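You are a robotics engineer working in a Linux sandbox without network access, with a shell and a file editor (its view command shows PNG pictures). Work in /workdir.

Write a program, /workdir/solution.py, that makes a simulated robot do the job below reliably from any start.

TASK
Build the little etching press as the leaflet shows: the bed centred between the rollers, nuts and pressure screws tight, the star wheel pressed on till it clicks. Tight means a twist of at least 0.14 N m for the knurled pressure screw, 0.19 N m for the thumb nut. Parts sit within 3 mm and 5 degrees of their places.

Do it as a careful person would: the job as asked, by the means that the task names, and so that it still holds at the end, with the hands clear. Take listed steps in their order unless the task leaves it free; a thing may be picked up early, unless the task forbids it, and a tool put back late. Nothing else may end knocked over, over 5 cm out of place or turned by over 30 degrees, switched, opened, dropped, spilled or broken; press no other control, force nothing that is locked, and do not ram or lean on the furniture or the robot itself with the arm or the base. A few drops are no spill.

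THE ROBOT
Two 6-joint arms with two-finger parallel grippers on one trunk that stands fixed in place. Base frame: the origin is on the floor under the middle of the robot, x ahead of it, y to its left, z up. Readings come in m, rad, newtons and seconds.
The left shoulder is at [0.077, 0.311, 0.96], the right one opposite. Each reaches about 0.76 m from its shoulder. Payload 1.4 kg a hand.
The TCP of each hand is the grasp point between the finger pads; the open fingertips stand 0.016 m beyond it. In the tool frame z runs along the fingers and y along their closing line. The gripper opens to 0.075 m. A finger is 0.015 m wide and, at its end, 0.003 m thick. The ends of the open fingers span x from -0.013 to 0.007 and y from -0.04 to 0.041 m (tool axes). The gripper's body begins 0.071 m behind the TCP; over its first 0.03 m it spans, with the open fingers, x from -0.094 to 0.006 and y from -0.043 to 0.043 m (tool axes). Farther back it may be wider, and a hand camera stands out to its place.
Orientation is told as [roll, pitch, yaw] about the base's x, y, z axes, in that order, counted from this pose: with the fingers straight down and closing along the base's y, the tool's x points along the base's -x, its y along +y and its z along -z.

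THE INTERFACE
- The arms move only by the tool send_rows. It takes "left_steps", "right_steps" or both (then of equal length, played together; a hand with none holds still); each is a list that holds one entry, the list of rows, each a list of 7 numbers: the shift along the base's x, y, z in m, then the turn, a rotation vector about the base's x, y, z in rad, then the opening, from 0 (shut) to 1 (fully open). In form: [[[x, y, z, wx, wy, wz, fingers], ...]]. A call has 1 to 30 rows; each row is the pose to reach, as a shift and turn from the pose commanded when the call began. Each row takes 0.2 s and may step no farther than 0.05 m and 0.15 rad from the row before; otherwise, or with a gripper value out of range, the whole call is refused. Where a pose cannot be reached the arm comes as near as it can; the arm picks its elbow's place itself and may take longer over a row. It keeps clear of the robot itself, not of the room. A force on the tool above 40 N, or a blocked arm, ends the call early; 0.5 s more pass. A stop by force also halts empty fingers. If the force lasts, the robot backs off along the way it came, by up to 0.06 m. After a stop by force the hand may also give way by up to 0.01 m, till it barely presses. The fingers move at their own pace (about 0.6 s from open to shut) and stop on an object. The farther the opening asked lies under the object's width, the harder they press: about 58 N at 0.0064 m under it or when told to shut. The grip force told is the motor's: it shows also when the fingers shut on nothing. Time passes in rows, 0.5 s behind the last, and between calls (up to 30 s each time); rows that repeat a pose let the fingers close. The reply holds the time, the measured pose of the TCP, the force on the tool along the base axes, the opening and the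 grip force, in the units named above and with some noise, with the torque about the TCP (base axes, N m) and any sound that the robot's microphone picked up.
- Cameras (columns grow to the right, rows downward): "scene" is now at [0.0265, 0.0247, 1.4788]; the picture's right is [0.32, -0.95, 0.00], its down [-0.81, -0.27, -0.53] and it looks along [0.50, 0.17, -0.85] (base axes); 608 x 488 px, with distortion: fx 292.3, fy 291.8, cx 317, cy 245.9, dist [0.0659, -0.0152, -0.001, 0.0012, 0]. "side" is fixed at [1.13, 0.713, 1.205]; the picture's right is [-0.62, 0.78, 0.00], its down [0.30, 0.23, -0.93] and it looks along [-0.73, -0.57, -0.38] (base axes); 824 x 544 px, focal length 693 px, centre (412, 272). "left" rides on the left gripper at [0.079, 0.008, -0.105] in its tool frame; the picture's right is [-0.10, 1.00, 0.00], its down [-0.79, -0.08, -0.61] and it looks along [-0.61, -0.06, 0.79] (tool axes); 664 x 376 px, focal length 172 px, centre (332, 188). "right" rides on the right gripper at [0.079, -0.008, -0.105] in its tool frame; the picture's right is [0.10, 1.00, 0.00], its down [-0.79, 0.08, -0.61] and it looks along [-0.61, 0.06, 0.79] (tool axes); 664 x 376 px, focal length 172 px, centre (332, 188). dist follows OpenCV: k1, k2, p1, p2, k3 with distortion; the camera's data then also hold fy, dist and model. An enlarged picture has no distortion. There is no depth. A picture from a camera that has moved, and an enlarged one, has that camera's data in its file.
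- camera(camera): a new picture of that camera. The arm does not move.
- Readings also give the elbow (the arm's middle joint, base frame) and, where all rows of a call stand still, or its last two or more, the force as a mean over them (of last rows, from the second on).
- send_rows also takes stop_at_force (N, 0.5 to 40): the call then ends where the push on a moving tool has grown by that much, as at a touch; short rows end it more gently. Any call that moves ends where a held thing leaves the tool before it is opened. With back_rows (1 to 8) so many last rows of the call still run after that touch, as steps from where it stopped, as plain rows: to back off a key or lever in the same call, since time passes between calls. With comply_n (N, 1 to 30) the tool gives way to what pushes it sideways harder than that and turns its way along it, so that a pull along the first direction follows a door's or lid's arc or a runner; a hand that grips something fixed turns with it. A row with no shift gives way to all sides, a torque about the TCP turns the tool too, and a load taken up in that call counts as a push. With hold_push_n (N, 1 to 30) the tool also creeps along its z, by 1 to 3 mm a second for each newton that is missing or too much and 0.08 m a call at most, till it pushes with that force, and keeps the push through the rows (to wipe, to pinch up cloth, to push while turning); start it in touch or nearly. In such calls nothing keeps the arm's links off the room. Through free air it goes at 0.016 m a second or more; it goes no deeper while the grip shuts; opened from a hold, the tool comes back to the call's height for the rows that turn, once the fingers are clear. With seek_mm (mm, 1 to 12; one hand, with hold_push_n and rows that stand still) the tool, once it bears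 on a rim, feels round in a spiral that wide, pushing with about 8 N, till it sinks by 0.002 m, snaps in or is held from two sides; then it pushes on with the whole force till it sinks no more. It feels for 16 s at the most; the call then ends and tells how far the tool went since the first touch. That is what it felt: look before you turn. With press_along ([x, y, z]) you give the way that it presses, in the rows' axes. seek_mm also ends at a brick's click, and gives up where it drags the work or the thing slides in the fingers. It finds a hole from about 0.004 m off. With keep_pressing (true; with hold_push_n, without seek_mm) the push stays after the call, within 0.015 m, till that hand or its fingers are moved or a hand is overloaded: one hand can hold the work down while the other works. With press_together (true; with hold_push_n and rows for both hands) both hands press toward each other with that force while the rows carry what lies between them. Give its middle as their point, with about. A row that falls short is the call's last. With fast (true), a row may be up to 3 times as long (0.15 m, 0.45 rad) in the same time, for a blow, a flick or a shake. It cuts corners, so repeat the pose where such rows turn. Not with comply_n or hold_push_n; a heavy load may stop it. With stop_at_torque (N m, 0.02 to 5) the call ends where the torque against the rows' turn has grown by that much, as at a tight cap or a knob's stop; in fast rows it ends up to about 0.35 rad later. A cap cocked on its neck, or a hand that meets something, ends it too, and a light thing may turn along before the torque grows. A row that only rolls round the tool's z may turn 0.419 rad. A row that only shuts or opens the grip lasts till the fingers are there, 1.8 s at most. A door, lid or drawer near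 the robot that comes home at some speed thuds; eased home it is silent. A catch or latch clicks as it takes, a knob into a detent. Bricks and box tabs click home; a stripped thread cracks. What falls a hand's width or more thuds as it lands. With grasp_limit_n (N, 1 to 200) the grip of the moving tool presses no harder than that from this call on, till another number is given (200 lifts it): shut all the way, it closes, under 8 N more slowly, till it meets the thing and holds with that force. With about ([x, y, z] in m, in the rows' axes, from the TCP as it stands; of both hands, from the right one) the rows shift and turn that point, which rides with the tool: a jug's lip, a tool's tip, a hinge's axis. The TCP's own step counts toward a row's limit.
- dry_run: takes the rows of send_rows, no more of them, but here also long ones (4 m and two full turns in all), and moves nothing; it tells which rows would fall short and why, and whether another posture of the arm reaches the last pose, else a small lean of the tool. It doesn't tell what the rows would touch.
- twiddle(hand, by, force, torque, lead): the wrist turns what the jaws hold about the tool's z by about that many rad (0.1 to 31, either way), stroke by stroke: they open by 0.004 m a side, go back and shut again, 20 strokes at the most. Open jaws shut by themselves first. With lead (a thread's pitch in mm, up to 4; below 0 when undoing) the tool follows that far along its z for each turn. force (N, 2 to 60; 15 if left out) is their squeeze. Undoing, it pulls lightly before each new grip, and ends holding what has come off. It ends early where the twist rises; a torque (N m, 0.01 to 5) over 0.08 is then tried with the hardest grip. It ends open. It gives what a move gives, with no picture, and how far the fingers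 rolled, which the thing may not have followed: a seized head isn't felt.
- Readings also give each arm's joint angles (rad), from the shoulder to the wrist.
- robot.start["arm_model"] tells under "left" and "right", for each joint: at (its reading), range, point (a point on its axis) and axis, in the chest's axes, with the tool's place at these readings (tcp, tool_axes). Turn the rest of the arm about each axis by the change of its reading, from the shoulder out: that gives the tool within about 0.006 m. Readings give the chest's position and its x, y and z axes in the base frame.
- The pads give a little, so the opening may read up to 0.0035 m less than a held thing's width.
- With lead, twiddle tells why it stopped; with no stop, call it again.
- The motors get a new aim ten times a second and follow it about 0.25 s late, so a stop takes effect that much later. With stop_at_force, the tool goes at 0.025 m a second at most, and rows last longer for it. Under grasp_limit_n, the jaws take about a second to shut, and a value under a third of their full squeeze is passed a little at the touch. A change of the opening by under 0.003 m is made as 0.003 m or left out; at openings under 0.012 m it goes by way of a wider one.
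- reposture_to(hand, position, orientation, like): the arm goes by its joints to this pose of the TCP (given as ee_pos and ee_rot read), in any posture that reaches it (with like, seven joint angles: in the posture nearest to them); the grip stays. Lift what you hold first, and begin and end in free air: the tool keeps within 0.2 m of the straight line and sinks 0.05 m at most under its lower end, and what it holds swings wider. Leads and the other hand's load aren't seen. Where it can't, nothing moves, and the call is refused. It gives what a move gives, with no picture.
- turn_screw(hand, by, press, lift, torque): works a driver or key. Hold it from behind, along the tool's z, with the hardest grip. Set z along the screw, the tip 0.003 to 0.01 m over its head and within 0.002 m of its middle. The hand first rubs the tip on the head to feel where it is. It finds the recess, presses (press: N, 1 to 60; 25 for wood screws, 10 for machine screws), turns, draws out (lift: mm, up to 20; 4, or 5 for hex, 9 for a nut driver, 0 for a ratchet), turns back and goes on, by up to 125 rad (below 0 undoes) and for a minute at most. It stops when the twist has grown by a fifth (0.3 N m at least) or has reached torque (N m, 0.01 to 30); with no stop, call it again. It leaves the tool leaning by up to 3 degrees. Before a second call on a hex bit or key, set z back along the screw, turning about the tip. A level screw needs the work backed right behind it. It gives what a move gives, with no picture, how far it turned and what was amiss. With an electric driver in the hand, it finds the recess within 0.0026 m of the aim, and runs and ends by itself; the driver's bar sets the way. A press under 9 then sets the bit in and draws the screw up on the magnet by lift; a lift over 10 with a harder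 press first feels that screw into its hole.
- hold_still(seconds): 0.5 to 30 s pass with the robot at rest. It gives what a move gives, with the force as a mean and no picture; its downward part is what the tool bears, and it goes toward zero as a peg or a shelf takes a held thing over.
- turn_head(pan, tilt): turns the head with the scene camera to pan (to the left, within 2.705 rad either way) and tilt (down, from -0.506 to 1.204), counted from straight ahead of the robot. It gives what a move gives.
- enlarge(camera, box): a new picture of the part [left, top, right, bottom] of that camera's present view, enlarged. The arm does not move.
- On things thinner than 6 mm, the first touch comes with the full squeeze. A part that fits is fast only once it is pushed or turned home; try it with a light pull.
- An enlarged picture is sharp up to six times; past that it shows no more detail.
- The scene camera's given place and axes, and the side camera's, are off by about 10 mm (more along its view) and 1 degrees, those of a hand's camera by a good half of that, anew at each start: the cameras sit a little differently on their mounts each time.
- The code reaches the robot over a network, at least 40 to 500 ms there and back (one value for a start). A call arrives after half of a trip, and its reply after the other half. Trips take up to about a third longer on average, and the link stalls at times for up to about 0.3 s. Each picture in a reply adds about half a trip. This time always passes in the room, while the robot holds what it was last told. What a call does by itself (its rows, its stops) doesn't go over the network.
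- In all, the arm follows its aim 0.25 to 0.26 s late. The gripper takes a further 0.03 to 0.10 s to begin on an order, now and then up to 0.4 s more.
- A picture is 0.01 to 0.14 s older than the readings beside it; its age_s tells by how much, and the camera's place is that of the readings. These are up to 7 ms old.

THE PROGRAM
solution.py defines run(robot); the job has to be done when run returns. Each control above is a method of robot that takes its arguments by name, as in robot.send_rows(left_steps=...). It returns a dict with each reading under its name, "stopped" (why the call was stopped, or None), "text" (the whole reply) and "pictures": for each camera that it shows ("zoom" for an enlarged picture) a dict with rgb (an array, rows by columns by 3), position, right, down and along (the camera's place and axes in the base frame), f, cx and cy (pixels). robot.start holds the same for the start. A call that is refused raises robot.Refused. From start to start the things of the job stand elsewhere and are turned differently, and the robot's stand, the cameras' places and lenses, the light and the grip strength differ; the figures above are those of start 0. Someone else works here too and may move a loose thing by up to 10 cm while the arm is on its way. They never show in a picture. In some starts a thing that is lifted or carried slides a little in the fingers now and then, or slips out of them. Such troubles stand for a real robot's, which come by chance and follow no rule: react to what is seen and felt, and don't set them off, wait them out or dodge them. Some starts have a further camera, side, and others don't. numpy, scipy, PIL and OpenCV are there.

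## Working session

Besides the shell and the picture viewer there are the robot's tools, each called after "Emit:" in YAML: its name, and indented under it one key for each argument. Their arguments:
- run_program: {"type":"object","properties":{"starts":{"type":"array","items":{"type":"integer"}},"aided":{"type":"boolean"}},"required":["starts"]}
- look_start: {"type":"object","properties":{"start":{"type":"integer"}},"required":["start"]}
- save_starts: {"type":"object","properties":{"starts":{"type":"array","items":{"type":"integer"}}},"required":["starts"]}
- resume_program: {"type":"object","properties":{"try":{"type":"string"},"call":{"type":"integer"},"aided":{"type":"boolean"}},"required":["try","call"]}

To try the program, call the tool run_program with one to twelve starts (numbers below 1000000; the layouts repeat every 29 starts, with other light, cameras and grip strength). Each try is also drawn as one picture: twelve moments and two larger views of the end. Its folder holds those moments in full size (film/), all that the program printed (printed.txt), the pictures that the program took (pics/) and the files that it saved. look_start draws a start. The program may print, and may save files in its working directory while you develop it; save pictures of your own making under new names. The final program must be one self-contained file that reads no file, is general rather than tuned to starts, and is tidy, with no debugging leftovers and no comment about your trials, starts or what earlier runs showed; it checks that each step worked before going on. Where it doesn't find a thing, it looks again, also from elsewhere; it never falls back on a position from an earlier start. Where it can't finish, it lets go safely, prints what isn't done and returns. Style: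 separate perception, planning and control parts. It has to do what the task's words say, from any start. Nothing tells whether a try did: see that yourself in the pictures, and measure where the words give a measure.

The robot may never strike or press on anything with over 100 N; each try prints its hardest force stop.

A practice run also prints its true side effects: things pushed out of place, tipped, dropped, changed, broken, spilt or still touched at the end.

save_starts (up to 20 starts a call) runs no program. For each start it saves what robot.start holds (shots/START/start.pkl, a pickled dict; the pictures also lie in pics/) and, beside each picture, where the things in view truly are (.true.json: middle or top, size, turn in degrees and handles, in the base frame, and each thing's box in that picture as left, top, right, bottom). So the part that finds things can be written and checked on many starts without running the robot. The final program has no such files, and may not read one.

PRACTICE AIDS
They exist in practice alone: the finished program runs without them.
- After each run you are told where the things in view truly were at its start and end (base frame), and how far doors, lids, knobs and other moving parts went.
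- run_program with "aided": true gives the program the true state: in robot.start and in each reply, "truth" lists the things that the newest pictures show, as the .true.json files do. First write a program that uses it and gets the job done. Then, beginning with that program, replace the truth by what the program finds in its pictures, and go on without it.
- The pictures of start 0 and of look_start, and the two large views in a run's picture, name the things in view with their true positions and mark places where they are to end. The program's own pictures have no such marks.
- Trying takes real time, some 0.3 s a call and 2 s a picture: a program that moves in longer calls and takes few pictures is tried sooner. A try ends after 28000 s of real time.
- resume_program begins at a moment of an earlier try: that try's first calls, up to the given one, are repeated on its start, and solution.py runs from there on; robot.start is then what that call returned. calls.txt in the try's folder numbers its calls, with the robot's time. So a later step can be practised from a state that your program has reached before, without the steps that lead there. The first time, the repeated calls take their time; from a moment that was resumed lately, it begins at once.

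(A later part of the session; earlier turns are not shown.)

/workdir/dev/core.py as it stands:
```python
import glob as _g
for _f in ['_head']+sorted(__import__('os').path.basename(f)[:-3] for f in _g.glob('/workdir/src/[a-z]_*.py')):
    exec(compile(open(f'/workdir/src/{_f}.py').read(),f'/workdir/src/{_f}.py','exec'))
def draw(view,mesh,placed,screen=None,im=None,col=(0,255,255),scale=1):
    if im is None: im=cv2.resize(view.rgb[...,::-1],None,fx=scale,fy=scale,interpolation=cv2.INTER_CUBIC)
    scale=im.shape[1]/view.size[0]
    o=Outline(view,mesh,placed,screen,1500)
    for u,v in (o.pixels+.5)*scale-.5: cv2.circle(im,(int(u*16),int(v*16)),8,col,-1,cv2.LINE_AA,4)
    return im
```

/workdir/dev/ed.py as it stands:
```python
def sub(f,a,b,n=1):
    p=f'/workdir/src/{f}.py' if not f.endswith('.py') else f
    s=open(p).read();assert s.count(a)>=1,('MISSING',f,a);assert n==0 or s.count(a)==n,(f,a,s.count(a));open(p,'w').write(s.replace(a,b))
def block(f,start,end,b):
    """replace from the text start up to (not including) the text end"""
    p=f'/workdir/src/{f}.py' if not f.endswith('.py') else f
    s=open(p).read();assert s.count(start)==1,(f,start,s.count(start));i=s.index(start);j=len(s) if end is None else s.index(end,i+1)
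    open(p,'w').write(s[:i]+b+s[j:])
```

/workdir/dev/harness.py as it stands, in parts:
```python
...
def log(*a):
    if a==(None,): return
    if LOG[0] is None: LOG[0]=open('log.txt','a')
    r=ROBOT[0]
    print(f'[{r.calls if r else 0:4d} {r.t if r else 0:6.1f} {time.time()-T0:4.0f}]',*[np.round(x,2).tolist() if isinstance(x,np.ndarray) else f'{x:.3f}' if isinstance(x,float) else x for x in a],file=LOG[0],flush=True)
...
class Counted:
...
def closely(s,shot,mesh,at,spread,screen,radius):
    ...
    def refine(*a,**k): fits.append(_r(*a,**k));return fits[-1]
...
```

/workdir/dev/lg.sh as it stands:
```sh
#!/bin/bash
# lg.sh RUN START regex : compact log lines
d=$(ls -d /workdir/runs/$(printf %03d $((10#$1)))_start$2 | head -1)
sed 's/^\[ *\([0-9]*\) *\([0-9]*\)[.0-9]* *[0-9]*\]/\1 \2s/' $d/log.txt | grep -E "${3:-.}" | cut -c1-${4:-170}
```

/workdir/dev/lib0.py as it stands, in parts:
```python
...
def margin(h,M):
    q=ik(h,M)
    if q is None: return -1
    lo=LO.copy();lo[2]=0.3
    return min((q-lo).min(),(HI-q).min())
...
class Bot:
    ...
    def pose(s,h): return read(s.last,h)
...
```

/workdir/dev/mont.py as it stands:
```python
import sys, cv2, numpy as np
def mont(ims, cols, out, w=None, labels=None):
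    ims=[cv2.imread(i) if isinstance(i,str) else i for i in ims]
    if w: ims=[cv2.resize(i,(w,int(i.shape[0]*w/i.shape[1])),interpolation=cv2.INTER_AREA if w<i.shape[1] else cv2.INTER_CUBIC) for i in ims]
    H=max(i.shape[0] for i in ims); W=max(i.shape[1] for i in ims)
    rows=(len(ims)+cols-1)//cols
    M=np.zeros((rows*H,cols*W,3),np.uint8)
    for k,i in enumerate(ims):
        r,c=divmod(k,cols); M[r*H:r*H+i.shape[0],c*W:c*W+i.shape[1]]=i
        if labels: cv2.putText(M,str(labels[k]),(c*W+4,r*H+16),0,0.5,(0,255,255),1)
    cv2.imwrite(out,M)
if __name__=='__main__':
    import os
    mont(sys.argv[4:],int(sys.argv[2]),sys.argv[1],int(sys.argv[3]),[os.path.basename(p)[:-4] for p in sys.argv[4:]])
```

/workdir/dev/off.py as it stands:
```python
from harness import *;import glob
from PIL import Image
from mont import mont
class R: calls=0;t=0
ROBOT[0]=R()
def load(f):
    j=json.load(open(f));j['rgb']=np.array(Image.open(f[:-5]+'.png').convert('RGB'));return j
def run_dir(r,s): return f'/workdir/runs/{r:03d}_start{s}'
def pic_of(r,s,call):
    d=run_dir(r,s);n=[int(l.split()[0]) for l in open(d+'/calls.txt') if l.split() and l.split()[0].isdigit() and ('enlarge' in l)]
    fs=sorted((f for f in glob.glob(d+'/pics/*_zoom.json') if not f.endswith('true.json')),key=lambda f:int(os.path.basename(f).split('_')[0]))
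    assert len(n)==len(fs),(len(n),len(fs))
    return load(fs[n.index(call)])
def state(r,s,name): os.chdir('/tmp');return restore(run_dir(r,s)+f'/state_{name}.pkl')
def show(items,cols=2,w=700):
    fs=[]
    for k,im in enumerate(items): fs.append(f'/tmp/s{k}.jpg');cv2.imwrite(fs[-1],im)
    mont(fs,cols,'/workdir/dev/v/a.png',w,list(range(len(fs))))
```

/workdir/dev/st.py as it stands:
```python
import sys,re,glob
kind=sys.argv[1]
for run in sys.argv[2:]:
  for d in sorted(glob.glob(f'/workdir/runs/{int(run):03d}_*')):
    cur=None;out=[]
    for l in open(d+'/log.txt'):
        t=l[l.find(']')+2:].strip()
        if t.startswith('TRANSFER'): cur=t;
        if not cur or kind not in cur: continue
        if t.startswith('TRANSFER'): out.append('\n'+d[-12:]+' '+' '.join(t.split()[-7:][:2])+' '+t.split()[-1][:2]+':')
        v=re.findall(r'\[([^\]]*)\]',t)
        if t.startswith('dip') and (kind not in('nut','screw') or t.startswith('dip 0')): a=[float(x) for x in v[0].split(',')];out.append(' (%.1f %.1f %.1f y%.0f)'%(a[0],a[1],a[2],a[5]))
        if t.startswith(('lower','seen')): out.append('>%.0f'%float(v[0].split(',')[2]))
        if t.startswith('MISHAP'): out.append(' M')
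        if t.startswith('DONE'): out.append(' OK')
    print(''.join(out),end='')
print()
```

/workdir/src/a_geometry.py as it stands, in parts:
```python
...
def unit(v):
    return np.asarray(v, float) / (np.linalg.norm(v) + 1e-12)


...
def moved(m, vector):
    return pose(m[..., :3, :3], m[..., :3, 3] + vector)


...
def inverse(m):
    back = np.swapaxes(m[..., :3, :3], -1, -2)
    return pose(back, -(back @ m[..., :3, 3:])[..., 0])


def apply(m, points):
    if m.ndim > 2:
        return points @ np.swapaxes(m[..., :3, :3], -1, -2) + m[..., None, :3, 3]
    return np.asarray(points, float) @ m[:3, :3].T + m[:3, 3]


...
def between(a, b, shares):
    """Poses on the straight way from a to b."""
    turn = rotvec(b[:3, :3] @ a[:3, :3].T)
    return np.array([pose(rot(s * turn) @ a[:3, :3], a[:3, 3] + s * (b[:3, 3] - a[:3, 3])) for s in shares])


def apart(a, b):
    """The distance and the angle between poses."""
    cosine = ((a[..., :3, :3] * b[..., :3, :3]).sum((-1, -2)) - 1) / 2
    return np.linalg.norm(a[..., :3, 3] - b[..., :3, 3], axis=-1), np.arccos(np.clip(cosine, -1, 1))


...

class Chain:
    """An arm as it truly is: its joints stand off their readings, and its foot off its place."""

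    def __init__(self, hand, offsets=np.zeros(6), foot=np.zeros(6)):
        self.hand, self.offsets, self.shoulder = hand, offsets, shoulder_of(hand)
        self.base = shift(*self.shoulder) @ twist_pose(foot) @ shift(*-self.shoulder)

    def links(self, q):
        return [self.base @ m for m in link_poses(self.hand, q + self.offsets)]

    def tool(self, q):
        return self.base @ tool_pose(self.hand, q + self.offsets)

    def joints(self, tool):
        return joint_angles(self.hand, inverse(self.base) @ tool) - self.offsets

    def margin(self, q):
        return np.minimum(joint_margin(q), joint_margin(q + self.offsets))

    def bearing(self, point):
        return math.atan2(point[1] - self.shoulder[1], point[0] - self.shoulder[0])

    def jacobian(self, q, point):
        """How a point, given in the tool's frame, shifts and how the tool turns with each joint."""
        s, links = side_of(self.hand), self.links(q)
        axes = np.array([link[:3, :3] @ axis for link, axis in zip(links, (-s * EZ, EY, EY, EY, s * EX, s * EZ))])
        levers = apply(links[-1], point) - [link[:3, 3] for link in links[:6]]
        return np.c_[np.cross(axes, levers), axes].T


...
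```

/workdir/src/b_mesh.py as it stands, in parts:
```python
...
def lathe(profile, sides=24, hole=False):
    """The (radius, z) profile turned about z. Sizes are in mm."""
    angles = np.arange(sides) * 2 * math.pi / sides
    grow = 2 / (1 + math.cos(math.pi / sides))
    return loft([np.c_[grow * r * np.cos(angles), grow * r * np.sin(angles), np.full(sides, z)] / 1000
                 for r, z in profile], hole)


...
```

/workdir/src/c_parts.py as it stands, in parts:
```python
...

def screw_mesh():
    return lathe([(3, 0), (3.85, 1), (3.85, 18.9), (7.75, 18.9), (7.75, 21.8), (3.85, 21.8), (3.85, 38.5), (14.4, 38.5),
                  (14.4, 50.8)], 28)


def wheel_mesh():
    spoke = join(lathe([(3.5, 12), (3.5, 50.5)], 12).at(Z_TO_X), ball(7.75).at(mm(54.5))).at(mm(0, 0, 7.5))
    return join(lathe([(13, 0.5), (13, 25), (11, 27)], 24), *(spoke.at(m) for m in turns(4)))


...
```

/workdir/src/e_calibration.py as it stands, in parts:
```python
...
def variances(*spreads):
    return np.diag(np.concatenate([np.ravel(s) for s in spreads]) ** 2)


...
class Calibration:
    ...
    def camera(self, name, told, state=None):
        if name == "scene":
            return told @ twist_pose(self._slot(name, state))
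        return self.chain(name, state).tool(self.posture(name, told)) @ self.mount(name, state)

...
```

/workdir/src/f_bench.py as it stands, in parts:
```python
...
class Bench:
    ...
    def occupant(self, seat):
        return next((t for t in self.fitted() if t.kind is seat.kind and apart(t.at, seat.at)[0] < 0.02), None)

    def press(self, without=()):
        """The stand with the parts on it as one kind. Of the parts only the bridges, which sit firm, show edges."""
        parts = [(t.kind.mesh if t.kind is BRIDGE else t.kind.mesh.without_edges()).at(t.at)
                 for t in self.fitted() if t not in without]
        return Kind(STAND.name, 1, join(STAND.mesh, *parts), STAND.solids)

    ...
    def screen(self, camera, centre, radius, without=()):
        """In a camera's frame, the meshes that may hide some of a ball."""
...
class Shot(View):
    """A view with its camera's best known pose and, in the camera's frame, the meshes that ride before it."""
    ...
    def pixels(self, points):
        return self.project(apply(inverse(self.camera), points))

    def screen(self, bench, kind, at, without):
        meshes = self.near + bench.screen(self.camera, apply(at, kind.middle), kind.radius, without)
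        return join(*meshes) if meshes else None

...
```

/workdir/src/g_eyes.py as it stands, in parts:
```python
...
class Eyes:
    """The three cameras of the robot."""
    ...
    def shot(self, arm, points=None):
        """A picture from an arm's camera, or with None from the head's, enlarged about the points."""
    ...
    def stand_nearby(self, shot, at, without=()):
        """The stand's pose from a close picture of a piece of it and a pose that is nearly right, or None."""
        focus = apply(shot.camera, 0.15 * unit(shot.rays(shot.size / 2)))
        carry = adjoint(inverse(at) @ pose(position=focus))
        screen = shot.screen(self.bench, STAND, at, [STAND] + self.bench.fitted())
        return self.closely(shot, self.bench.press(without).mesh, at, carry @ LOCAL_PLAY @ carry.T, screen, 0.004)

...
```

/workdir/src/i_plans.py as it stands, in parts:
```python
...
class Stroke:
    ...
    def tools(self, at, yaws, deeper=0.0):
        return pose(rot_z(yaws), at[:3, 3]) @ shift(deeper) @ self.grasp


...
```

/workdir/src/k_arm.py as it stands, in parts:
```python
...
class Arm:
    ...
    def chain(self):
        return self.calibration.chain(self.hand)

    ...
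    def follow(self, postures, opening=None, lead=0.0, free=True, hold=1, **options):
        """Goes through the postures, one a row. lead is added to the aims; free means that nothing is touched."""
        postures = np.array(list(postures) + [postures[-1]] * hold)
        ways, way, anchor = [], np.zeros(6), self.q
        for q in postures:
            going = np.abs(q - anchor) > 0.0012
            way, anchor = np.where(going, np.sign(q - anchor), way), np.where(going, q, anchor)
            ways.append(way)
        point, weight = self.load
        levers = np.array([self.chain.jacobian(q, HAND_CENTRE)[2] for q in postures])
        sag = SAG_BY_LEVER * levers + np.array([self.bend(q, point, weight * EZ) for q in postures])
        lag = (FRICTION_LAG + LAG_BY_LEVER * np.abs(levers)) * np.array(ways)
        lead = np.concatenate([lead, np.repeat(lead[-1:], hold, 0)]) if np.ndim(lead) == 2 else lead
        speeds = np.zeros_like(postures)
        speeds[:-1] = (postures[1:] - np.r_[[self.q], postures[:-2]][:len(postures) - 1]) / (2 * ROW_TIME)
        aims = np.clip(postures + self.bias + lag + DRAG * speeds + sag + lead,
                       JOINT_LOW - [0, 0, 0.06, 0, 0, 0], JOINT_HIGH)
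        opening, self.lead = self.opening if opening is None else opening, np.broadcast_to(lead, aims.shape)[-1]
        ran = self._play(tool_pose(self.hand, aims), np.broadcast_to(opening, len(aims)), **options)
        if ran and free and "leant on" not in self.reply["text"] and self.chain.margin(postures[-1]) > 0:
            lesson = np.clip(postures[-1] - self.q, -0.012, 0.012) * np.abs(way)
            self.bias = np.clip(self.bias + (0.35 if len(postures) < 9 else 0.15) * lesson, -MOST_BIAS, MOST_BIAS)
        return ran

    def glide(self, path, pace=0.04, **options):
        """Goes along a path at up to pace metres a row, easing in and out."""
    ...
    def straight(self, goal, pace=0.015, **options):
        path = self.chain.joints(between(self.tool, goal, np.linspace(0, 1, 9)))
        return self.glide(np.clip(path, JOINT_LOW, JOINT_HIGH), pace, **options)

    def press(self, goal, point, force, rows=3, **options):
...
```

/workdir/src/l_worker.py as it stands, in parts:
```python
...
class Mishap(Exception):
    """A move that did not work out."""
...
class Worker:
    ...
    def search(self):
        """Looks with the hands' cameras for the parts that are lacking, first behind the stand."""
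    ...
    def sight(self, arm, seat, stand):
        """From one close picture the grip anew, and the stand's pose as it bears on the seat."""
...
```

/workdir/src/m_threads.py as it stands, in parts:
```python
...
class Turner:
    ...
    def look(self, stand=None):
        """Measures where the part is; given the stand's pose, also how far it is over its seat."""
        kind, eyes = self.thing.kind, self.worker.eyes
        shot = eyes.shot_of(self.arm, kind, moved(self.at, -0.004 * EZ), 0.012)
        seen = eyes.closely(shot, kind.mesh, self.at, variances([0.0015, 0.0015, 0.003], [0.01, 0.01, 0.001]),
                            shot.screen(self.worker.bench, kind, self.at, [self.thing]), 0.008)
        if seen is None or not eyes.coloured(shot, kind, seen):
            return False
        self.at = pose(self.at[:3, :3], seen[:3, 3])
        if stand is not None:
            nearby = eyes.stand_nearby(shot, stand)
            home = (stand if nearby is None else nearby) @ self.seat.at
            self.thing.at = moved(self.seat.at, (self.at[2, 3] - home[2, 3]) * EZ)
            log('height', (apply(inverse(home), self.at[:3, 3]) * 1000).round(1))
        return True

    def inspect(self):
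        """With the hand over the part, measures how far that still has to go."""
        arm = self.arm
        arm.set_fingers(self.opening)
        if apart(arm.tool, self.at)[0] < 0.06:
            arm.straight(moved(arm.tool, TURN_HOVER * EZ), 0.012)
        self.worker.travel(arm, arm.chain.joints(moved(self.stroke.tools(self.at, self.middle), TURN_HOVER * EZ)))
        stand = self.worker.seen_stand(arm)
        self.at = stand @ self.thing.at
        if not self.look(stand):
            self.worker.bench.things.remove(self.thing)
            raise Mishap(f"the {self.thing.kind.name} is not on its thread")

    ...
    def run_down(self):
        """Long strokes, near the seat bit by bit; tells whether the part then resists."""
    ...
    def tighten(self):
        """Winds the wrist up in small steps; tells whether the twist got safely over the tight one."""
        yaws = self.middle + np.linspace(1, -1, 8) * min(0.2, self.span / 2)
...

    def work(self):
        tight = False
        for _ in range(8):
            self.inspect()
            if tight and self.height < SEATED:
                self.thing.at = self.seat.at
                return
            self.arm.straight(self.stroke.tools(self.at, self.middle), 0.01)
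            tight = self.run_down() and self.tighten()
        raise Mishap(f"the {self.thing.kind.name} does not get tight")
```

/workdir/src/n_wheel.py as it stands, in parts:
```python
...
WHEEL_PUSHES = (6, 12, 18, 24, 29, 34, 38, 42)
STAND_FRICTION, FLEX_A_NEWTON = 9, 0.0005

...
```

View /workdir/dev/v/a.png

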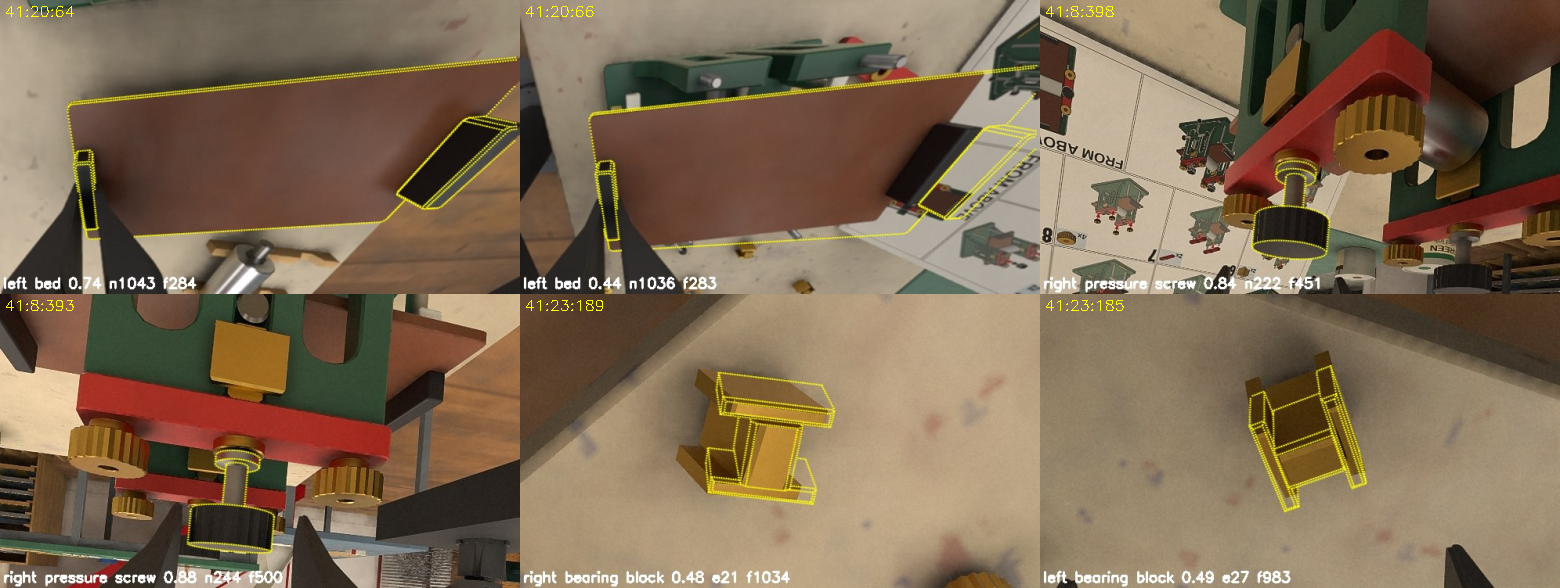

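```bash
cd /workdir; for d in runs/039_start{0,1,9,13,17} runs/041_start{5,8,21,22}; do python - $d <<'E'
import sys,re,numpy as np
d=sys.argv[1];cur=None;W={};H={}
for l in open(d+'/log.txt'):
    t=l[l.find(']')+2:].strip()
    if t.startswith('TRANSFER'): cur='nut' if 'nut' in t else 'screw' if 'screw' in t else None
    if t.startswith('forth') and cur:
        w=float(re.search(r' w ([\d.]+)',t)[1])
        if w>.02: W.setdefault(cur,[]).append(w*1000)
    if t.startswith('height') and cur: H.setdefault(cur,[]).append(eval(t[7:]))
print(d[5:],{k:(round(np.median(v),2),'xy %.1f'%np.median(np.hypot(*np.array(H[k])[:,:2].T)),'x %.1f'%np.median(np.array(H[k])[:,0])) for k,v in W.items()})
E
done | sed 's/np.float64//g'; cd dev; ./lg.sh 41 5 'height|DONE|MISHAP|STOP' 90 | tail -42 | head -14;  ./lg.sh 41 5 'STOP.*force' 200
```

```text
039_start0 {'nut': ((24.2), 'xy 1.3', 'x 1.1'), 'screw': ((28.1), 'xy 0.4', 'x -0.2')}
039_start1 {'nut': ((24.1), 'xy 0.7', 'x 0.5'), 'screw': ((28.2), 'xy 0.5', 'x 0.4')}
039_start9 {'nut': ((24.4), 'xy 0.6', 'x 0.4'), 'screw': ((28.1), 'xy 2.3', 'x -2.0')}
039_start13 {'nut': ((24.2), 'xy 1.3', 'x 1.1'), 'screw': ((28.3), 'xy 2.3', 'x -2.3')}
039_start17 {'nut': ((24.1), 'xy 0.8', 'x 0.6'), 'screw': ((28.4), 'xy 2.1', 'x -1.5')}
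041_start5 {'nut': ((24.2), 'xy 1.4', 'x 1.1'), 'screw': ((28.2), 'xy 4.6', 'x -4.2')}
041_start8 {'nut': ((24.2), 'xy 0.3', 'x -0.1'), 'screw': ((27.9), 'xy 4.7', 'x -3.9')}
041_start21 {'nut': ((24.3), 'xy 0.5', 'x -0.1'), 'screw': ((28.2), 'xy 3.8', 'x -3.2')}
041_start22 {'nut': ((24.5), 'xy 0.6', 'x 0.4'), 'screw': ((28.25), 'xy 3.1', 'x -2.5')}
1132 1800s height [-3.8, 0.9, 1.6]
1151 1832s height [-3.9, 1.0, 0.8]
1151 1832s DONE pressure screw [0.0, 59.0]
1230 1938s height [-3.5, 1.7, 8.4]
1296 2087s height [-4.1, 1.7, 1.4]
1307 2105s height [-4.2, 1.9, 1.2]
1312 2115s STOP stopped in row 13 (left hand): the held thing left the tool; the commanded
1323 2126s height [-4.2, 2.0, 1.2]
1328 2136s STOP stopped in row 13 (left hand): the held thing left the tool; the commanded
1338 2147s height [-4.1, 1.8, 1.2]
1343 2158s STOP stopped in row 13 (left hand): the held thing left the tool; the commanded
1354 2169s height [-4.3, 2.0, 1.2]
1368 2190s height [-4.2, 1.9, 1.2]
1373 2200s STOP stopped in row 13 (left hand): the held thing left the tool; the commanded
280 390s STOP stopped in row 3 (right hand): the force on the tool passed its limit at 40 N (the readings are from after the stop); the commanded pose is now the measured one
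```

```bash
cd /workdir/dev; cat ../src/d_edges.py | sed -n '/^def nearest_edges/,/^def search/p'; cat t5.py | head -30; ./lg.sh 41 8 'SNAPSHOT' | tail -3; ./lg.sh 41 5 'SNAPSHOT' | tail -3
```

```text
def nearest_edges(view, pixels, across, reach):
    """For each point the offset of the likeliest edge about reach pixels around it, and its clearness.

    Tones choose the edge; colours, which don't draw it to its dark side, tell just where it is."""
    span = int(2.5 * reach + 2)
    strength, change = edge_profiles(view, pixels, across, span, 0.9 if reach < 5 else 1.4)
    here, offsets = strength[:, 1:-1], np.arange(-span + 1, span)
    peak = (here >= strength[:, :-2]) & (here > strength[:, 2:]) & (here > EDGE_FAINT)
    clearness = peak * here / (here + EDGE_CLEAR)
    best = (clearness * np.exp(-0.5 * (offsets / reach) ** 2)).argmax(1)
    rows = np.arange(len(best))
    before, top, after = (change[rows, best + k] for k in range(3))
    fine = np.clip(0.5 * (before - after) / np.minimum(before - 2 * top + after, -1e-6), -1, 1)
    return offsets[best] + fine, clearness[rows, best]


class Fit:
    """A pose in the camera's frame, how well the picture bears it out, and how firmly it is fixed."""

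    def __init__(self, placed, score=0.0, count=0, information=None):
        self.placed, self.score, self.count, self.information = placed, score, count, information

    def evidence(self, chance=0.3):
        """How many more points lie on edges than would by chance."""
        return (self.score - chance) * self.count


def refine(view, mesh, placed, screen=None, reaches=(6, 3, 2, 1.5), prior=None, most=500):
    """Draws the pose to the picture's edges. prior is a pose and the information (6 x 6) about it."""
    centre, belief = prior or (placed, np.diag(1 / np.array([0.03] * 3 + [0.3] * 3) ** 2))
    for reach in reaches:
        outline = Outline(view, mesh, placed, screen, most)
        if len(outline) < 12:
            return Fit(placed)
        offsets, clearness = nearest_edges(view, outline.pixels, outline.across, reach)
        goal = (outline.pixels * outline.across).sum(1) + offsets
        noise = max(0.4 * reach, 0.6) * math.sqrt(max(len(outline) / 40, 1))
        for _ in range(3):
            seen = apply(placed, outline.points)
            miss = goal - (view.project(seen) * outline.across).sum(1)
            slope = np.c_[outline.across, -(outline.across * seen[:, :2]).sum(1) / seen[:, 2]]
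            slope = (slope * view.f / seen[:, 2:]) @ placed[:3, :3]
            jacobian = np.c_[slope, np.cross(outline.points, slope)]
            weighted = jacobian.T * (clearness / (1 + (miss / (0.6 * reach)) ** 2) / noise ** 2)
            information = weighted @ jacobian
            pull = weighted @ miss + belief @ pose_twist(inverse(placed) @ centre)
            placed = placed @ twist_pose(np.linalg.solve(information + belief, pull))
    tolerance = np.maximum(1.0, MESH_ACCURACY * view.f / seen[:, 2])
    agreement = np.minimum(clearness / 0.35, 1) * np.exp(-0.5 * (miss / tolerance) ** 2)
    return Fit(placed, float(agreement.mean()), len(outline), information)


def oriented_edges(view, step):
    """Eight maps, shrunk by step, of how clear an edge of each direction is at each place."""
    key = ("oriented", step)
    if key not in view._tones:
        tones = view.tones(max(0.9, 0.45 * step))[::step, ::step]
        dx, dy = (cv2.Sobel(tones, -1, i, 1 - i, ksize=3) / 8 for i in (1, 0))
        xx, xy, yy = (dx * dx).sum(2), (dx * dy).sum(2), (dy * dy).sum(2)
        strength, direction = np.sqrt(xx + yy), 0.5 * np.arctan2(2 * xy, xx - yy)
        clearness = strength ** 2 / (strength ** 2 + EDGE_CLEAR ** 2)
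        view._tones[key] = np.stack([clearness * (np.cos(direction - k * math.pi / 8) ** 6 - 0.2)
                                     for k in range(8)])
    return view._tones[key]


def slide(view, mesh, placed, radius, screen=None):
    """The best sideways shift of a pose, within radius pixels, and its score."""
    outline = Outline(view, mesh, placed, screen, 120)
    if len(outline) < 12:
        return placed, -1.0
    extent = np.ptp(outline.pixels, axis=0).max()
    step = int(np.clip(extent / 70, 1, 4))
    span = int(radius / step) + 1
    maps = np.pad(oriented_edges(view, step), ((0, 0), (span, span + 1), (span, span + 1)))
    bins = np.round(np.arctan2(outline.across[:, 1], outline.across[:, 0]) * 8 / math.pi).astype(int) % 8
    cells = np.round(outline.pixels / step).astype(int)
    total = sum(maps[k, v:v + 2 * span + 1, u:u + 2 * span + 1] for k, (u, v) in zip(bins, cells)) / len(outline)
    v, u = np.unravel_index(total.argmax(), total.shape)
    middle = outline.pixels.mean(0)
    before, after = view.rays([middle, middle + step * np.array([u - span, v - span])])
    return pose(rot(turn_onto(before, after))) @ placed, float(total.max())


def search(view, mesh, guesses, radius, screen=None, prior=None, tries=3):
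from off import *
import harness
Eyes.closely=harness._closely;core.log=lambda *a:None
items=pickle.load(open('/workdir/dev/entered.pkl','rb'));C=[]
for r,s,c,done,hand,k,placed,stand in items:
    b=state(r,s,str(done));C.append((b,pic_of(r,s,c),hand,SEATS[k],placed,stand))
def ev(tag,verbose=False,ims=None):
    out=[]
    for (b,pic,hand,seat,placed,stand),it in zip(C,items):
        w=b.worker;cal=w.calibration;mount=cal.mount(hand);shot=Shot(pic,hand,cal,[gripper_screen(.0245).at(inverse(mount))])
        arm=w.arms[hand];arm.held=Thing(NUT,None);arm.grip=mount@placed
        for _ in range(2): w.eyes.in_hand(arm,shot)
        shot.near.append(NUT.mesh.without_edges().at(inverse(mount)@arm.grip))
        for _ in range(2):
            seen=w.eyes.stand_nearby(shot,stand)
            stand=stand if seen is None else w.eyes.studs(shot,seen)
        nut=shot.camera@inverse(mount)@arm.grip;home=stand@seat.at;cam=shot.camera[:3,3];d=unit((home[:3,3]-cam)*[1,1,0]);e=nut[:3,3]-home[:3,3]
        kin=(b.bench.stand@seat.at)[:3,3]
        out.append([e@d,e@np.cross(EZ,d),e[2],(nut[:3,3]-kin)@d,(home[:3,3]-kin)@d])
        if verbose: print(it[:3],(seat.at[:2,3]*1000).round(),(np.array(out[-1])*1000).round(1))
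        if ims is not None: ims.append(draw(shot,join(b.bench.press().mesh,NUT.mesh.at(inverse(stand)@nut)),inverse(shot.camera)@stand,shot.near[0]))
    out=np.array(out)*1000;print(tag,'mean',out.mean(0).round(2),'sd',out.std(0).round(2));return out
if __name__=='__main__':
    ims=[];o=ev('now',True,ims);show([ims[k] for k in np.argsort(-np.abs(o[:,0]))[:4]],2,800)
1077 1959s SNAPSHOT mishap1077 call 1077
1239 2199s SNAPSHOT mishap1239 call 1239
1402 2441s SNAPSHOT mishap1402 call 1402
1393 2228s SNAPSHOT mishap1393 call 1393
1518 2406s SNAPSHOT mishap1518 call 1518
1645 2590s SNAPSHOT mishap1645 call 1645
```

```bash
cd /workdir/dev; cat > t8.py <<'E'
from off import *
import harness
Eyes.closely=harness._closely;core.log=lambda *a:None
ims=[]
for s,snap,call,hand,seat in ((8,'mishap1239',1206,'right',LEFT_SCREW),(5,'mishap1393',1368,'left',RIGHT_SCREW)):
    b=state(41,s,snap);w=b.worker;cal=w.calibration;shot=Shot(pic_of(41,s,call),hand,cal,[])
    seat=[x for x in (LEFT_SCREW,RIGHT_SCREW) if b.bench.occupant(x) and x not in b.done][0]
    stand=w.eyes.stand_nearby(shot,b.bench.stand);at=stand@seat.at
    im=draw(shot,SCREW.mesh,inverse(shot.camera)@at,None,scale=3);u,v=(shot.pixels(apply(at,[0,0,.035]))*3).astype(int)
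    ims.append(im[max(v-260,0):v+260,u-300:u+300]);print(apply(inverse(at),shot.camera[:3,3]))
show(ims,2,600)
E
python t8.py
```

```text
[-0.12353699 -0.07490614  0.08158437]
[-0.12929112  0.05899563  0.08236094]
```

View /workdir/dev/v/a.png

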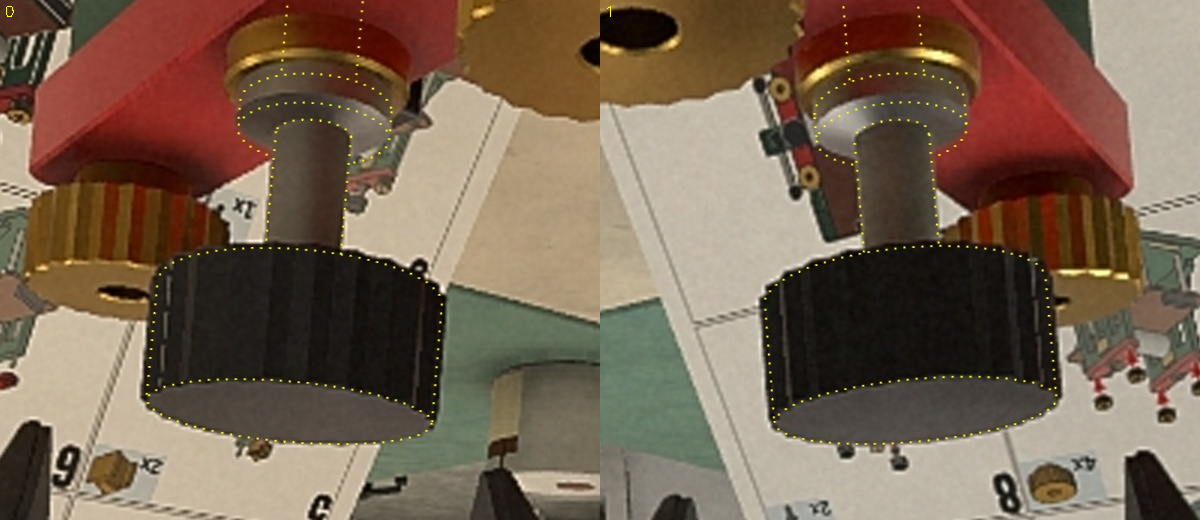

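```bash
cd /workdir/dev; cat > t9.py <<'E'
from off import *
import harness,re
Eyes.closely=harness._closely;core.log=lambda *a:None
def collect(kindname,runs):
    C=[]
    for r,s in runs:
        n=0
        for l in open(run_dir(r,s)+'/log.txt'):
            if 'DONE' in l:
                n+=1
                if kindname in l and os.path.exists(run_dir(r,s)+f'/state_{n}.pkl'):
                    b=state(r,s,str(n));seat=b.done[-1];cal=b.worker.calibration;shot=Shot(pic_of(r,s,int(l[1:5])),hand,cal,[])
                    stand=b.worker.eyes.closely(shot,b.bench.press().mesh,b.bench.stand,variances([.002]*3,[.005]*3),None,.006)
                    stand=b.worker.eyes.stand_nearby(shot,stand);C.append((s,b,shot,stand@seat.at,b.bench.occupant(seat)))
            if ' stroke ' in l: hand=l.split('stroke ')[1].split()[0]
    return C
def ev(C,kind,mesh,verbose=False):
    out=[]
    for s,b,shot,at,th in C:
        pl=inverse(shot.camera)@at;f=refine(shot,mesh,pl,shot.screen(b.bench,kind,at,[th]),(6,4,3,2,1.5,1.5),(pl,np.linalg.inv(variances([.0015,.0015,.003],[.003,.003,.001]))))
        e=(shot.camera@f.placed)[:3,3]-at[:3,3];d=unit((at[:3,3]-shot.camera[:3,3])*[1,1,0]);out.append([e@d*1000,e@np.cross(EZ,d)*1000,e[2]*1000,f.score])
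    out=np.array(out)
    if verbose: print(out[:,0].round(1),out[:,2].round(1))
    return f'mean {out.mean(0).round(2)} sd {out.std(0).round(2)}'
if __name__=='__main__':
    R_=[(39,0),(39,1),(39,9),(39,17),(41,21),(41,22),(41,5)]
    C=collect('screw',R_)
    for rs,rc,rk,z0,z1 in ((3.85,7.75,14.4,38.5,50.8),(3.95,7.9,14.7,38.5,51),(4,8,14.75,38.7,51),(3.9,7.9,14.75,39,51),(3.9,7.9,14.7,38.3,50.7)):
        m=lathe([(3,0),(rs,1),(rs,19),(rc,19),(rc,22),(rs,22),(rs,z0),(rk,z0),(rk,z1)],28);print(rs,rc,rk,z0,z1,ev(C,SCREW,m,rk==14.7 and z1==51))
    C=collect('nut',R_);print(ev(C,NUT,NUT.mesh,True))
E
python t9.py
```

```text
3.85 7.75 14.4 38.5 50.8 mean [-4.43  0.07  0.73  0.81] sd [0.84 0.14 0.75 0.04]
[-0.9 -2.  -3.2 -3.1 -3.9 -2.8 -3.6 -3.  -2.6 -2.5 -1.2 -2.4 -2.4] [ 0.6  0.9  0.1  0.7  0.1 -0.4  0.2  0.1 -0.4 -0.5 -0.1  0.5  0.3]
3.95 7.9 14.7 38.5 51 mean [-2.58  0.07  0.17  0.76] sd [0.82 0.14 0.42 0.04]
4 8 14.75 38.7 51 mean [-2.67  0.06  0.12  0.76] sd [0.9  0.15 0.46 0.03]
3.9 7.9 14.75 39 51 mean [-2.91  0.07  0.11  0.75] sd [0.89 0.14 0.54 0.03]
3.9 7.9 14.7 38.3 50.7 mean [-2.61  0.07  0.47  0.72] sd [0.76 0.14 0.44 0.02]
[ 0.  -0.1  1.8  2.7  1.3  1.   0.6  0.8  0.7  0.8 -0.2  1.6  1.6  0.7
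  0.5  0.6  0.5 -0.7 -0.4  0.8  0.1  1.2  0.7  1.5  1.5  2.7  2.2  1.7] [ 0.6  0.5 -3.  -1.   0.4  0.7  0.7  0.4  0.6  0.4  0.7  0.3  0.4  0.4
  0.6  0.5  0.1  0.1  0.3 -0.1  0.2  0.2  0.3 -2.8 -0.3 -0.4 -0.1 -1.8]
mean [ 0.94 -0.15 -0.03  0.76] sd [0.84 0.25 0.97 0.03]
```

```bash
cd /workdir/dev; cat > t10.py <<'E'
from t9 import *
from scipy.optimize import minimize
C=collect('screw',[(39,0),(39,1),(39,9),(39,17),(41,21),(41,22),(41,5)])
S=[shot.screen(b.bench,SCREW,at,[th]) for s,b,shot,at,th in C]
def mesh(p):
    rs,rc,rk,c0,c1,z0,z1=p;return lathe([(3,0),(rs,1),(rs,c0),(rc,c0),(rc,c1),(rs,c1),(rs,z0),(rk,z0),(rk,z1)],28)
def score(p):
    m=mesh(p);return np.mean([refine(shot,m,inverse(shot.camera)@at,sc,(2,1.5),(inverse(shot.camera)@at,np.linalg.inv(variances([.0001,.0001,.0002],[.001,.001,.001])))).score for (s,b,shot,at,th),sc in zip(C,S)])
p=np.array([4,8,14.8,19,22,38.5,51.]);best=score(p)
for step in (.4,.2,.1):
    for _ in range(2):
        for i in range(7):
            for d in (step,-step):
                while True:
                    q=p.copy();q[i]+=d;v=score(q)
                    if v<=best: break
                    p,best=q,v
    print(p.round(2),best,flush=True)
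print(ev(C,SCREW,mesh(p),True))
E
time python t10.py
```

```text
[ 4.   8.  14.8 19.4 22.  38.1 51. ] 0.7090735356695343
[ 4.   7.6 14.8 19.4 22.  38.3 51. ] 0.7226012345966211
[ 4.   7.6 14.8 19.4 22.  38.3 51. ] 0.7226012345966211
[ 1.  -0.5 -0.8 -0.7 -0.7 -0.3 -1.  -0.8 -0.  -0.3  0.8 -0.6 -0.3] [-0.6  0.5 -0.2  0.4  0.2 -0.4  0.2  0.1 -0.3 -0.3 -1.  -0.  -0.2]
mean [-0.33  0.07 -0.13  0.73] sd [0.57 0.15 0.41 0.04]
real	0m14.726s
user	0m27.509s
sys	0m1.452s
```

```bash
cd /workdir/dev; python - <<'E'
from ed import *
block('c_parts','def screw_mesh','def wheel_mesh','''def screw_mesh():
    return lathe([(3, 0), (4, 1), (4, 19.4), (7.6, 19.4), (7.6, 22), (4, 22), (4, 38.3), (14.8, 38.3), (14.8, 51)], 28)


''')
block('m_threads','''        self.at = pose(self.at[:3, :3], seen[:3, 3])
''','''    def inspect''','''        sight = unit(apply(seen, kind.solids[0][0][:3, 3]) - shot.camera[:3, 3])
        if stand is None:
            self.at = pose(self.at[:3, :3], seen[:3, 3] + 0.6 * sight * (sight @ (self.at - seen)[:3, 3]))
            return True
        nearby = eyes.stand_nearby(shot, stand)
        home = (stand if nearby is None else nearby) @ self.seat.at
        height = np.linalg.lstsq(np.c_[EZ, sight], (seen - home)[:3, 3], rcond=0.2)[0][0]
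        self.at, self.thing.at = moved(home, height * EZ), moved(self.seat.at, height * EZ)
        log('height', (apply(inverse(home), seen[:3, 3]) * 1000).round(1), height * 1000)
        return apart(seen, self.at)[0] < 0.008

''')
sub('m_threads','''        height = np.linalg.lstsq(np.c_[EZ, sight], (seen - home)[:3, 3], rcond=0.2)[0][0]
''','''        upward = EZ - 0.9 * sight * sight[2]
        height = upward @ (seen - home)[:3, 3] / upward[2]
''')
sub('m_threads','''"""Measures where the part is; given the stand's pose, also how far it is over its seat."""''','''"""Measures where the part is, trusting its distance little; given the stand, how far it is over its seat."""''')
block('m_threads','''    def work(self):''',None,'''    def work(self):
        tight = 0
        for _ in range(8):
            self.inspect()
            if self.height < min(tight, 2.5) * SEATED:
                self.thing.at = self.seat.at
                return
            self.arm.straight(self.stroke.tools(self.at, self.middle), 0.01)
            tight = tight + 1 if self.run_down() and self.tighten() else 0
        raise Mishap(f"the {self.thing.kind.name} does not get tight")
''')
E
./lg.sh 41 5 '' 150 | awk '$1>268 && $1<286' | grep -v -E "close|track"; ./lg.sh 41 5 'slid|brace|HEMM' 110 | tail -4;  ./lg.sh 41 21 'slid |brace|HEMM|MOVED press stand' 110
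```

```text
271 379s lying 104 right bearing block 0.84 e168 f546 [681.5, -39.2, 743.9] -126.8
272 381s take 0.022 [-0.7, -2.2, -1.9, 2.3, -3.7, -0.7] [-0.7, 0.0, 1.2]
278 389s take 0.000 [-6.4, -2.4, -3.2, 22.6, -6.8, -7.8] [-0.5, -0.3, 0.2]
280 390s STOP stopped in row 3 (right hand): the force on the tool passed its limit at 40 N (the readings are from after the stop); the commanded pose
281 391s TEXT stops so far: 1, the hardest at 40 N
282 392s TEXT stops so far: 1, the hardest at 40 N
283 393s TEXT stops so far: 1, the hardest at 40 N
284 395s TEXT stops so far: 1, the hardest at 40 N
285 396s TEXT stops so far: 1, the hardest at 40 N
285 396s take 0.000 [5.6, 1.1, 2.1, -23.5, -15.2, 4.2] [-0.7, -0.5, 0.3]
131 177s slide 13.000 [-3.6, -41.1, 51.5] [-1.5, -15.9, 2.2]
132 178s slide 13.000 [-3.8, -34.2, 52.0] [-2.6, -15.2, 2.3]
133 180s slide 13.000 [-3.7, -27.3, 52.6] [-1.4, -13.2, 1.8]
143 191s slid 0.030 [1.7, 34.3, 0.0, 0.0, 0.0, -4.2]
1 3s MOVED press stand [548.0, 43.0, 825.0, -86.0]
66 61s HEMMED bridge [0.73, 0.07]
70 83s brace [0.8, 68.3, 51.0] [-4.4, 6.5, 3.1] [0.24, -0.96, -0.17]
77 94s MOVED press stand [549.0, 38.0, 825.0, -86.0]
78 95s MOVED press stand [549.0, 35.0, 825.0, -86.0]
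79 96s MOVED press stand [549.0, 26.0, 825.0, -86.0]
80 98s MOVED press stand [550.0, 17.0, 825.0, -86.0]
81 99s MOVED press stand [551.0, 13.0, 825.0, -86.0]
83 102s MOVED press stand [551.0, 8.0, 825.0, -87.0]
84 104s MOVED press stand [552.0, 1.0, 825.0, -87.0]
85 105s MOVED press stand [553.0, -6.0, 825.0, -87.0]
86 106s MOVED press stand [554.0, -13.0, 825.0, -87.0]
87 108s MOVED press stand [554.0, -15.0, 825.0, -87.0]
96 117s slid -0.050 [1.5, -57.8, 0.0, 0.0, 0.0, -10.6]
125 175s brace [2.3, -69.6, 47.3] [0.8, -3.1, -0.6] [0.11, 0.93, -0.34]
133 186s MOVED press stand [553.0, -8.0, 825.0, -87.0]
134 188s MOVED press stand [553.0, 1.0, 825.0, -87.0]
135 189s MOVED press stand [552.0, 14.0, 825.0, -87.0]
137 192s MOVED press stand [552.0, 21.0, 825.0, -87.0]
138 193s MOVED press stand [551.0, 30.0, 825.0, -87.0]
139 195s MOVED press stand [551.0, 35.0, 825.0, -87.0]
141 198s MOVED press stand [550.0, 47.0, 825.0, -87.0]
142 199s MOVED press stand [550.0, 53.0, 825.0, -87.0]
151 208s slid 0.058 [-0.1, 67.8, 0.0, 0.0, 0.0, -2.0]
1170 1946s brace [1.1, 68.0, 45.9] [0.1, 4.6, 0.3] [0.21, -0.91, -0.34]
```

```bash
cd /workdir/dev; awk '$1>=276 && $1<=283' ../runs/041_start5/moves.txt | cut -c1-135; ./lg.sh 41 5 'TRANSFER bear|down|MISHAP' 120 | head -6; ./lg.sh 41 21 'TRANSFER|MISHAP|STOP|TEXT' 110 | grep -B1 -A2 STOP; python st.py nut 41; python st.py screw 41; grep -h felt ../runs/041*/log.txt | wc -l
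```

```text
276 r 2 1 q   318  1513   356   479  1130  -421 | step     0     0   -27   -30    13     0 | err     1   -33   103   -38    -3     3 | 
277 r 2 1 q   320  1509   323   473  1142  -415 | step     0     0   -35     0     9     0 | err     3    -4     1    -6     3     6 | 
278 r 2 1 q   319  1518   288   495  1154  -421 | step     0     0     0    12     9    -7 | err    -1     9   -35    10     3     1 | 
281 r 5 1 q   317  1513   353   483  1150  -422 | step     7    34    72    30   -11     8 | err    -9   -39    -7   -42     8    -9 | 
282 r 2 1 q   318  1541   239   503  1110  -410 | step     0     0   -24   -19   -43    11 | err     2    28   -90    39     3     1 | 
283 r 2 1 q   318  1508   360   463  1113  -414 | step     0     0    31    -7     4     0 | err    -0   -34    90   -33    -0    -5 | 
104 134s down [0.4, -0.7, 2.4, 5.0, -9.9, 1.0] [-1.3, -0.1, 3.3]
108 138s MISHAP the bridge did not stay where it was put
240 332s TRANSFER bearing block left 0.680  None tilt 15.000
268 369s TRANSFER bearing block right 0.399  None tilt 50.000
824 1279s down [2.2, 0.5, 1.8, 2.6, 0.4, -3.0] [-1.8, -1.6, 1.5]
1015 1587s down [-2.8, -2.7, 7.3, 2.2, 0.1, -4.6] [-3.6, -3.8, 2.8]
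337 476s TRANSFER bridge left 1.043  None tilt 40.000
352 497s STOP stopped in row 5 (left hand): the held thing left the tool; the commanded pose is now the measur
353 498s MISHAP the left arm was stopped on its way: stopped in row 5 (left hand): the held thing left the too
363 504s TRANSFER bridge left 1.043  None tilt 40.000

/041_start21 thumb nut 50: (-0.6 -0.3 7.4 y-8)>8 OK
/041_start21 thumb nut 50: (0.4 0.3 7.7 y8)>6 OK
/041_start21 thumb nut 40: (-0.6 -0.1 8.0 y30)>6 OK
/041_start21 thumb nut 50: (-0.5 -1.1 6.7 y-3)>7 OK
/041_start22 thumb nut 30: (-0.2 -0.1 6.4 y50)>7 (0.2 0.7 8.9 y20)>7 (-0.3 -0.6 7.9 y-55)>7 (-0.3 0.3 7.5 y-18)>7 (1.3 -1.8 6.3 y-710)>8 (-0.3 0.5 6.1 y-50)>7 (0.2 -0.6 5.8 y11)>7 (-1.4 -1.2 9.7 y-1)>7 (1.2 0.5 5.4 y-753)>6 OK
/041_start22 thumb nut 45: (1.1 -1.0 7.2 y2)>8 OK
/041_start22 thumb nut 40: (-0.4 0.3 5.5 y2)>6 OK
/041_start22 thumb nut 50: (-0.1 -0.5 4.8 y3)>6 OK
s/041_start5 thumb nut 40: (0.0 0.0 5.4 y42)>6 OK
s/041_start5 thumb nut 50: (-0.2 -0.3 7.5 y-5)>6 OK
s/041_start5 thumb nut 50: (0.5 0.2 7.4 y-18)>6 OK
s/041_start5 nut right 30:
s/041_start5 thumb nut 25: (-0.0 -0.3 6.0 y-53)>7 (1.3 -0.1 5.2 y-18)>5 OK
s/041_start8 thumb nut 40: (0.5 -0.2 5.4 y26)>6 OK
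s/041_start8 thumb nut 50: (-0.7 0.1 5.7 y12)>6 OK
s/041_start8 thumb nut 25: M
s/041_start8 thumb nut 25: (-0.2 -0.0 6.7 y-0)>7 OK
s/041_start8 thumb nut 40: (0.0 0.1 7.0 y-2)>6 OK

/041_start21 pressure screw 60: (-0.7 -0.2 17.5 y1)>17 OK
/041_start21 pressure screw 55: (-0.1 0.4 16.3 y20)>17 OK
/041_start22 pressure screw 60: (-0.4 0.2 15.1 y19)>16 OK
/041_start22 pressure screw 45: (-0.3 0.8 16.8 y-26)>18 OK
s/041_start5 pressure screw 60: (-0.3 0.6 15.7 y-32)>17
s/041_start5 pressure screw 45: (0.9 0.1 18.2 y-22)>18 OK
s/041_start5 pressure screw 60: (0.4 -0.1 16.1 y-3)>18 (0.3 -0.0 16.0 y-2)>17 M M M
s/041_start8 pressure screw 45: (-0.2 0.2 17.2 y-50)>18 OK
s/041_start8 pressure screw 35: (-0.1 0.2 18.2 y21)>19 (0.2 0.6 18.3 y-33)>19 (0.5 0.8 18.2 y-56)>19 M M M
20
```

```bash
cd /workdir/dev; python - <<'E'
from ed import *
sub('a_geometry','''class Chain:''','''def within_limits(q):
    """The postures with all joints in their ranges; an elbow that is too straight bends without the hand dipping."""
    short = np.maximum(JOINT_LOW[2] - q[..., 2:3], 0)
    return np.clip(q + short * [0, -0.49, 1, -0.51, 0, 0], JOINT_LOW, JOINT_HIGH)


class Chain:''')
sub('k_arm','postures = np.array(list(postures) + [postures[-1]] * hold)','postures = within_limits(np.array(list(postures) + [postures[-1]] * hold))')
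sub('k_arm','''        aims = np.clip(postures + self.bias + lag + DRAG * speeds + sag + lead,
                       JOINT_LOW - [0, 0, 0.06, 0, 0, 0], JOINT_HIGH)
''','''        aims = within_limits(postures + self.bias + lag + DRAG * speeds + sag + lead)
''')
sub('k_arm','''        path = self.chain.joints(between(self.tool, goal, np.linspace(0, 1, 9)))
        return self.glide(np.clip(path, JOINT_LOW, JOINT_HIGH), pace, **options)
''','''        return self.glide(self.chain.joints(between(self.tool, goal, np.linspace(0, 1, 9))), pace, **options)
''')
sub('k_arm','self.chain.margin(postures[-1]) > 0:','self.chain.margin(postures[-1]) > 0.1:')
sub('n_wheel','FLEX_A_NEWTON = 9, 0.0005','FLEX_A_NEWTON = 9, 0.0002')
E
./lg.sh 41 22 'TRANSFER thumb|seen|felt|pull|first turn|TRUTH|DONE thumb|height' 100 | head -34 | cut -d' ' -f1,3- | paste - - 
```

```text
324 TRANSFER thumb nut left 1.102  None tilt 30.000	354 seen [0.2, 0.1, 7.0, -18.3, 2.1, 50.5]
355 first turn 121.031	356 pull 19.053 [-0.3, 0.5, -1.4]
372 seen [0.0, 0.2, 7.1, -22.4, 2.6, 16.6]	373 first turn 119.050
374 pull 19.269 [-0.8, 0.4, -1.7]	388 seen [-1.0, -0.6, 7.0, -0.5, 18.0, -55.4]
389 first turn 104.922	390 pull 20.629 [-0.9, -0.6, -1.5]
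405 seen [-1.1, -0.3, 6.8, -9.5, 14.3, -15.4]	406 first turn 117.338
407 pull 17.760 [0.9, 0.9, -1.4]	418 seen [1.3, -2.8, 7.5, -15.1, 11.1, -710.4]
419 pull 18.652 [-0.2, 0.5, -1.5]	429 seen [-1.1, -0.7, 6.7, -12.8, 16.3, -52.0]
430 first turn 115.216	431 pull 18.194 [0.4, -0.5, -1.6]
444 seen [0.3, -0.5, 6.9, -18.3, 3.3, 10.1]	445 first turn 103.792
446 pull 18.365 [-0.1, 0.4, -1.7]	464 seen [-1.7, -1.6, 7.2, -18.1, 7.8, -3.2]
465 first turn 103.191	466 pull 17.689 [0.2, 1.2, -0.7]
471 seen [1.4, -0.9, 5.5, 4.9, -3.7, -752.0]	472 first turn 74.551
473 pull 2.535 [-2.5, -1.1, -5.1]	477 TRUTH released [([0.535, 0.154, 0.915], -86.0, 0)] F [1.0, -1.2, -0.4] M [0.0, 0.0, -0.03] 
482 height [0.3, -0.6, 5.6]	551 height [-0.6, 0.0, 0.4]
551 DONE thumb nut [44.0, 59.0]	551 TRANSFER thumb nut left 1.012  None tilt 45.000
592 seen [1.7, -0.7, 8.4, -18.4, -21.6, 2.5]	594 felt [0.4, -0.1, 6.1] [5.0, -2.7, 1.7]
```

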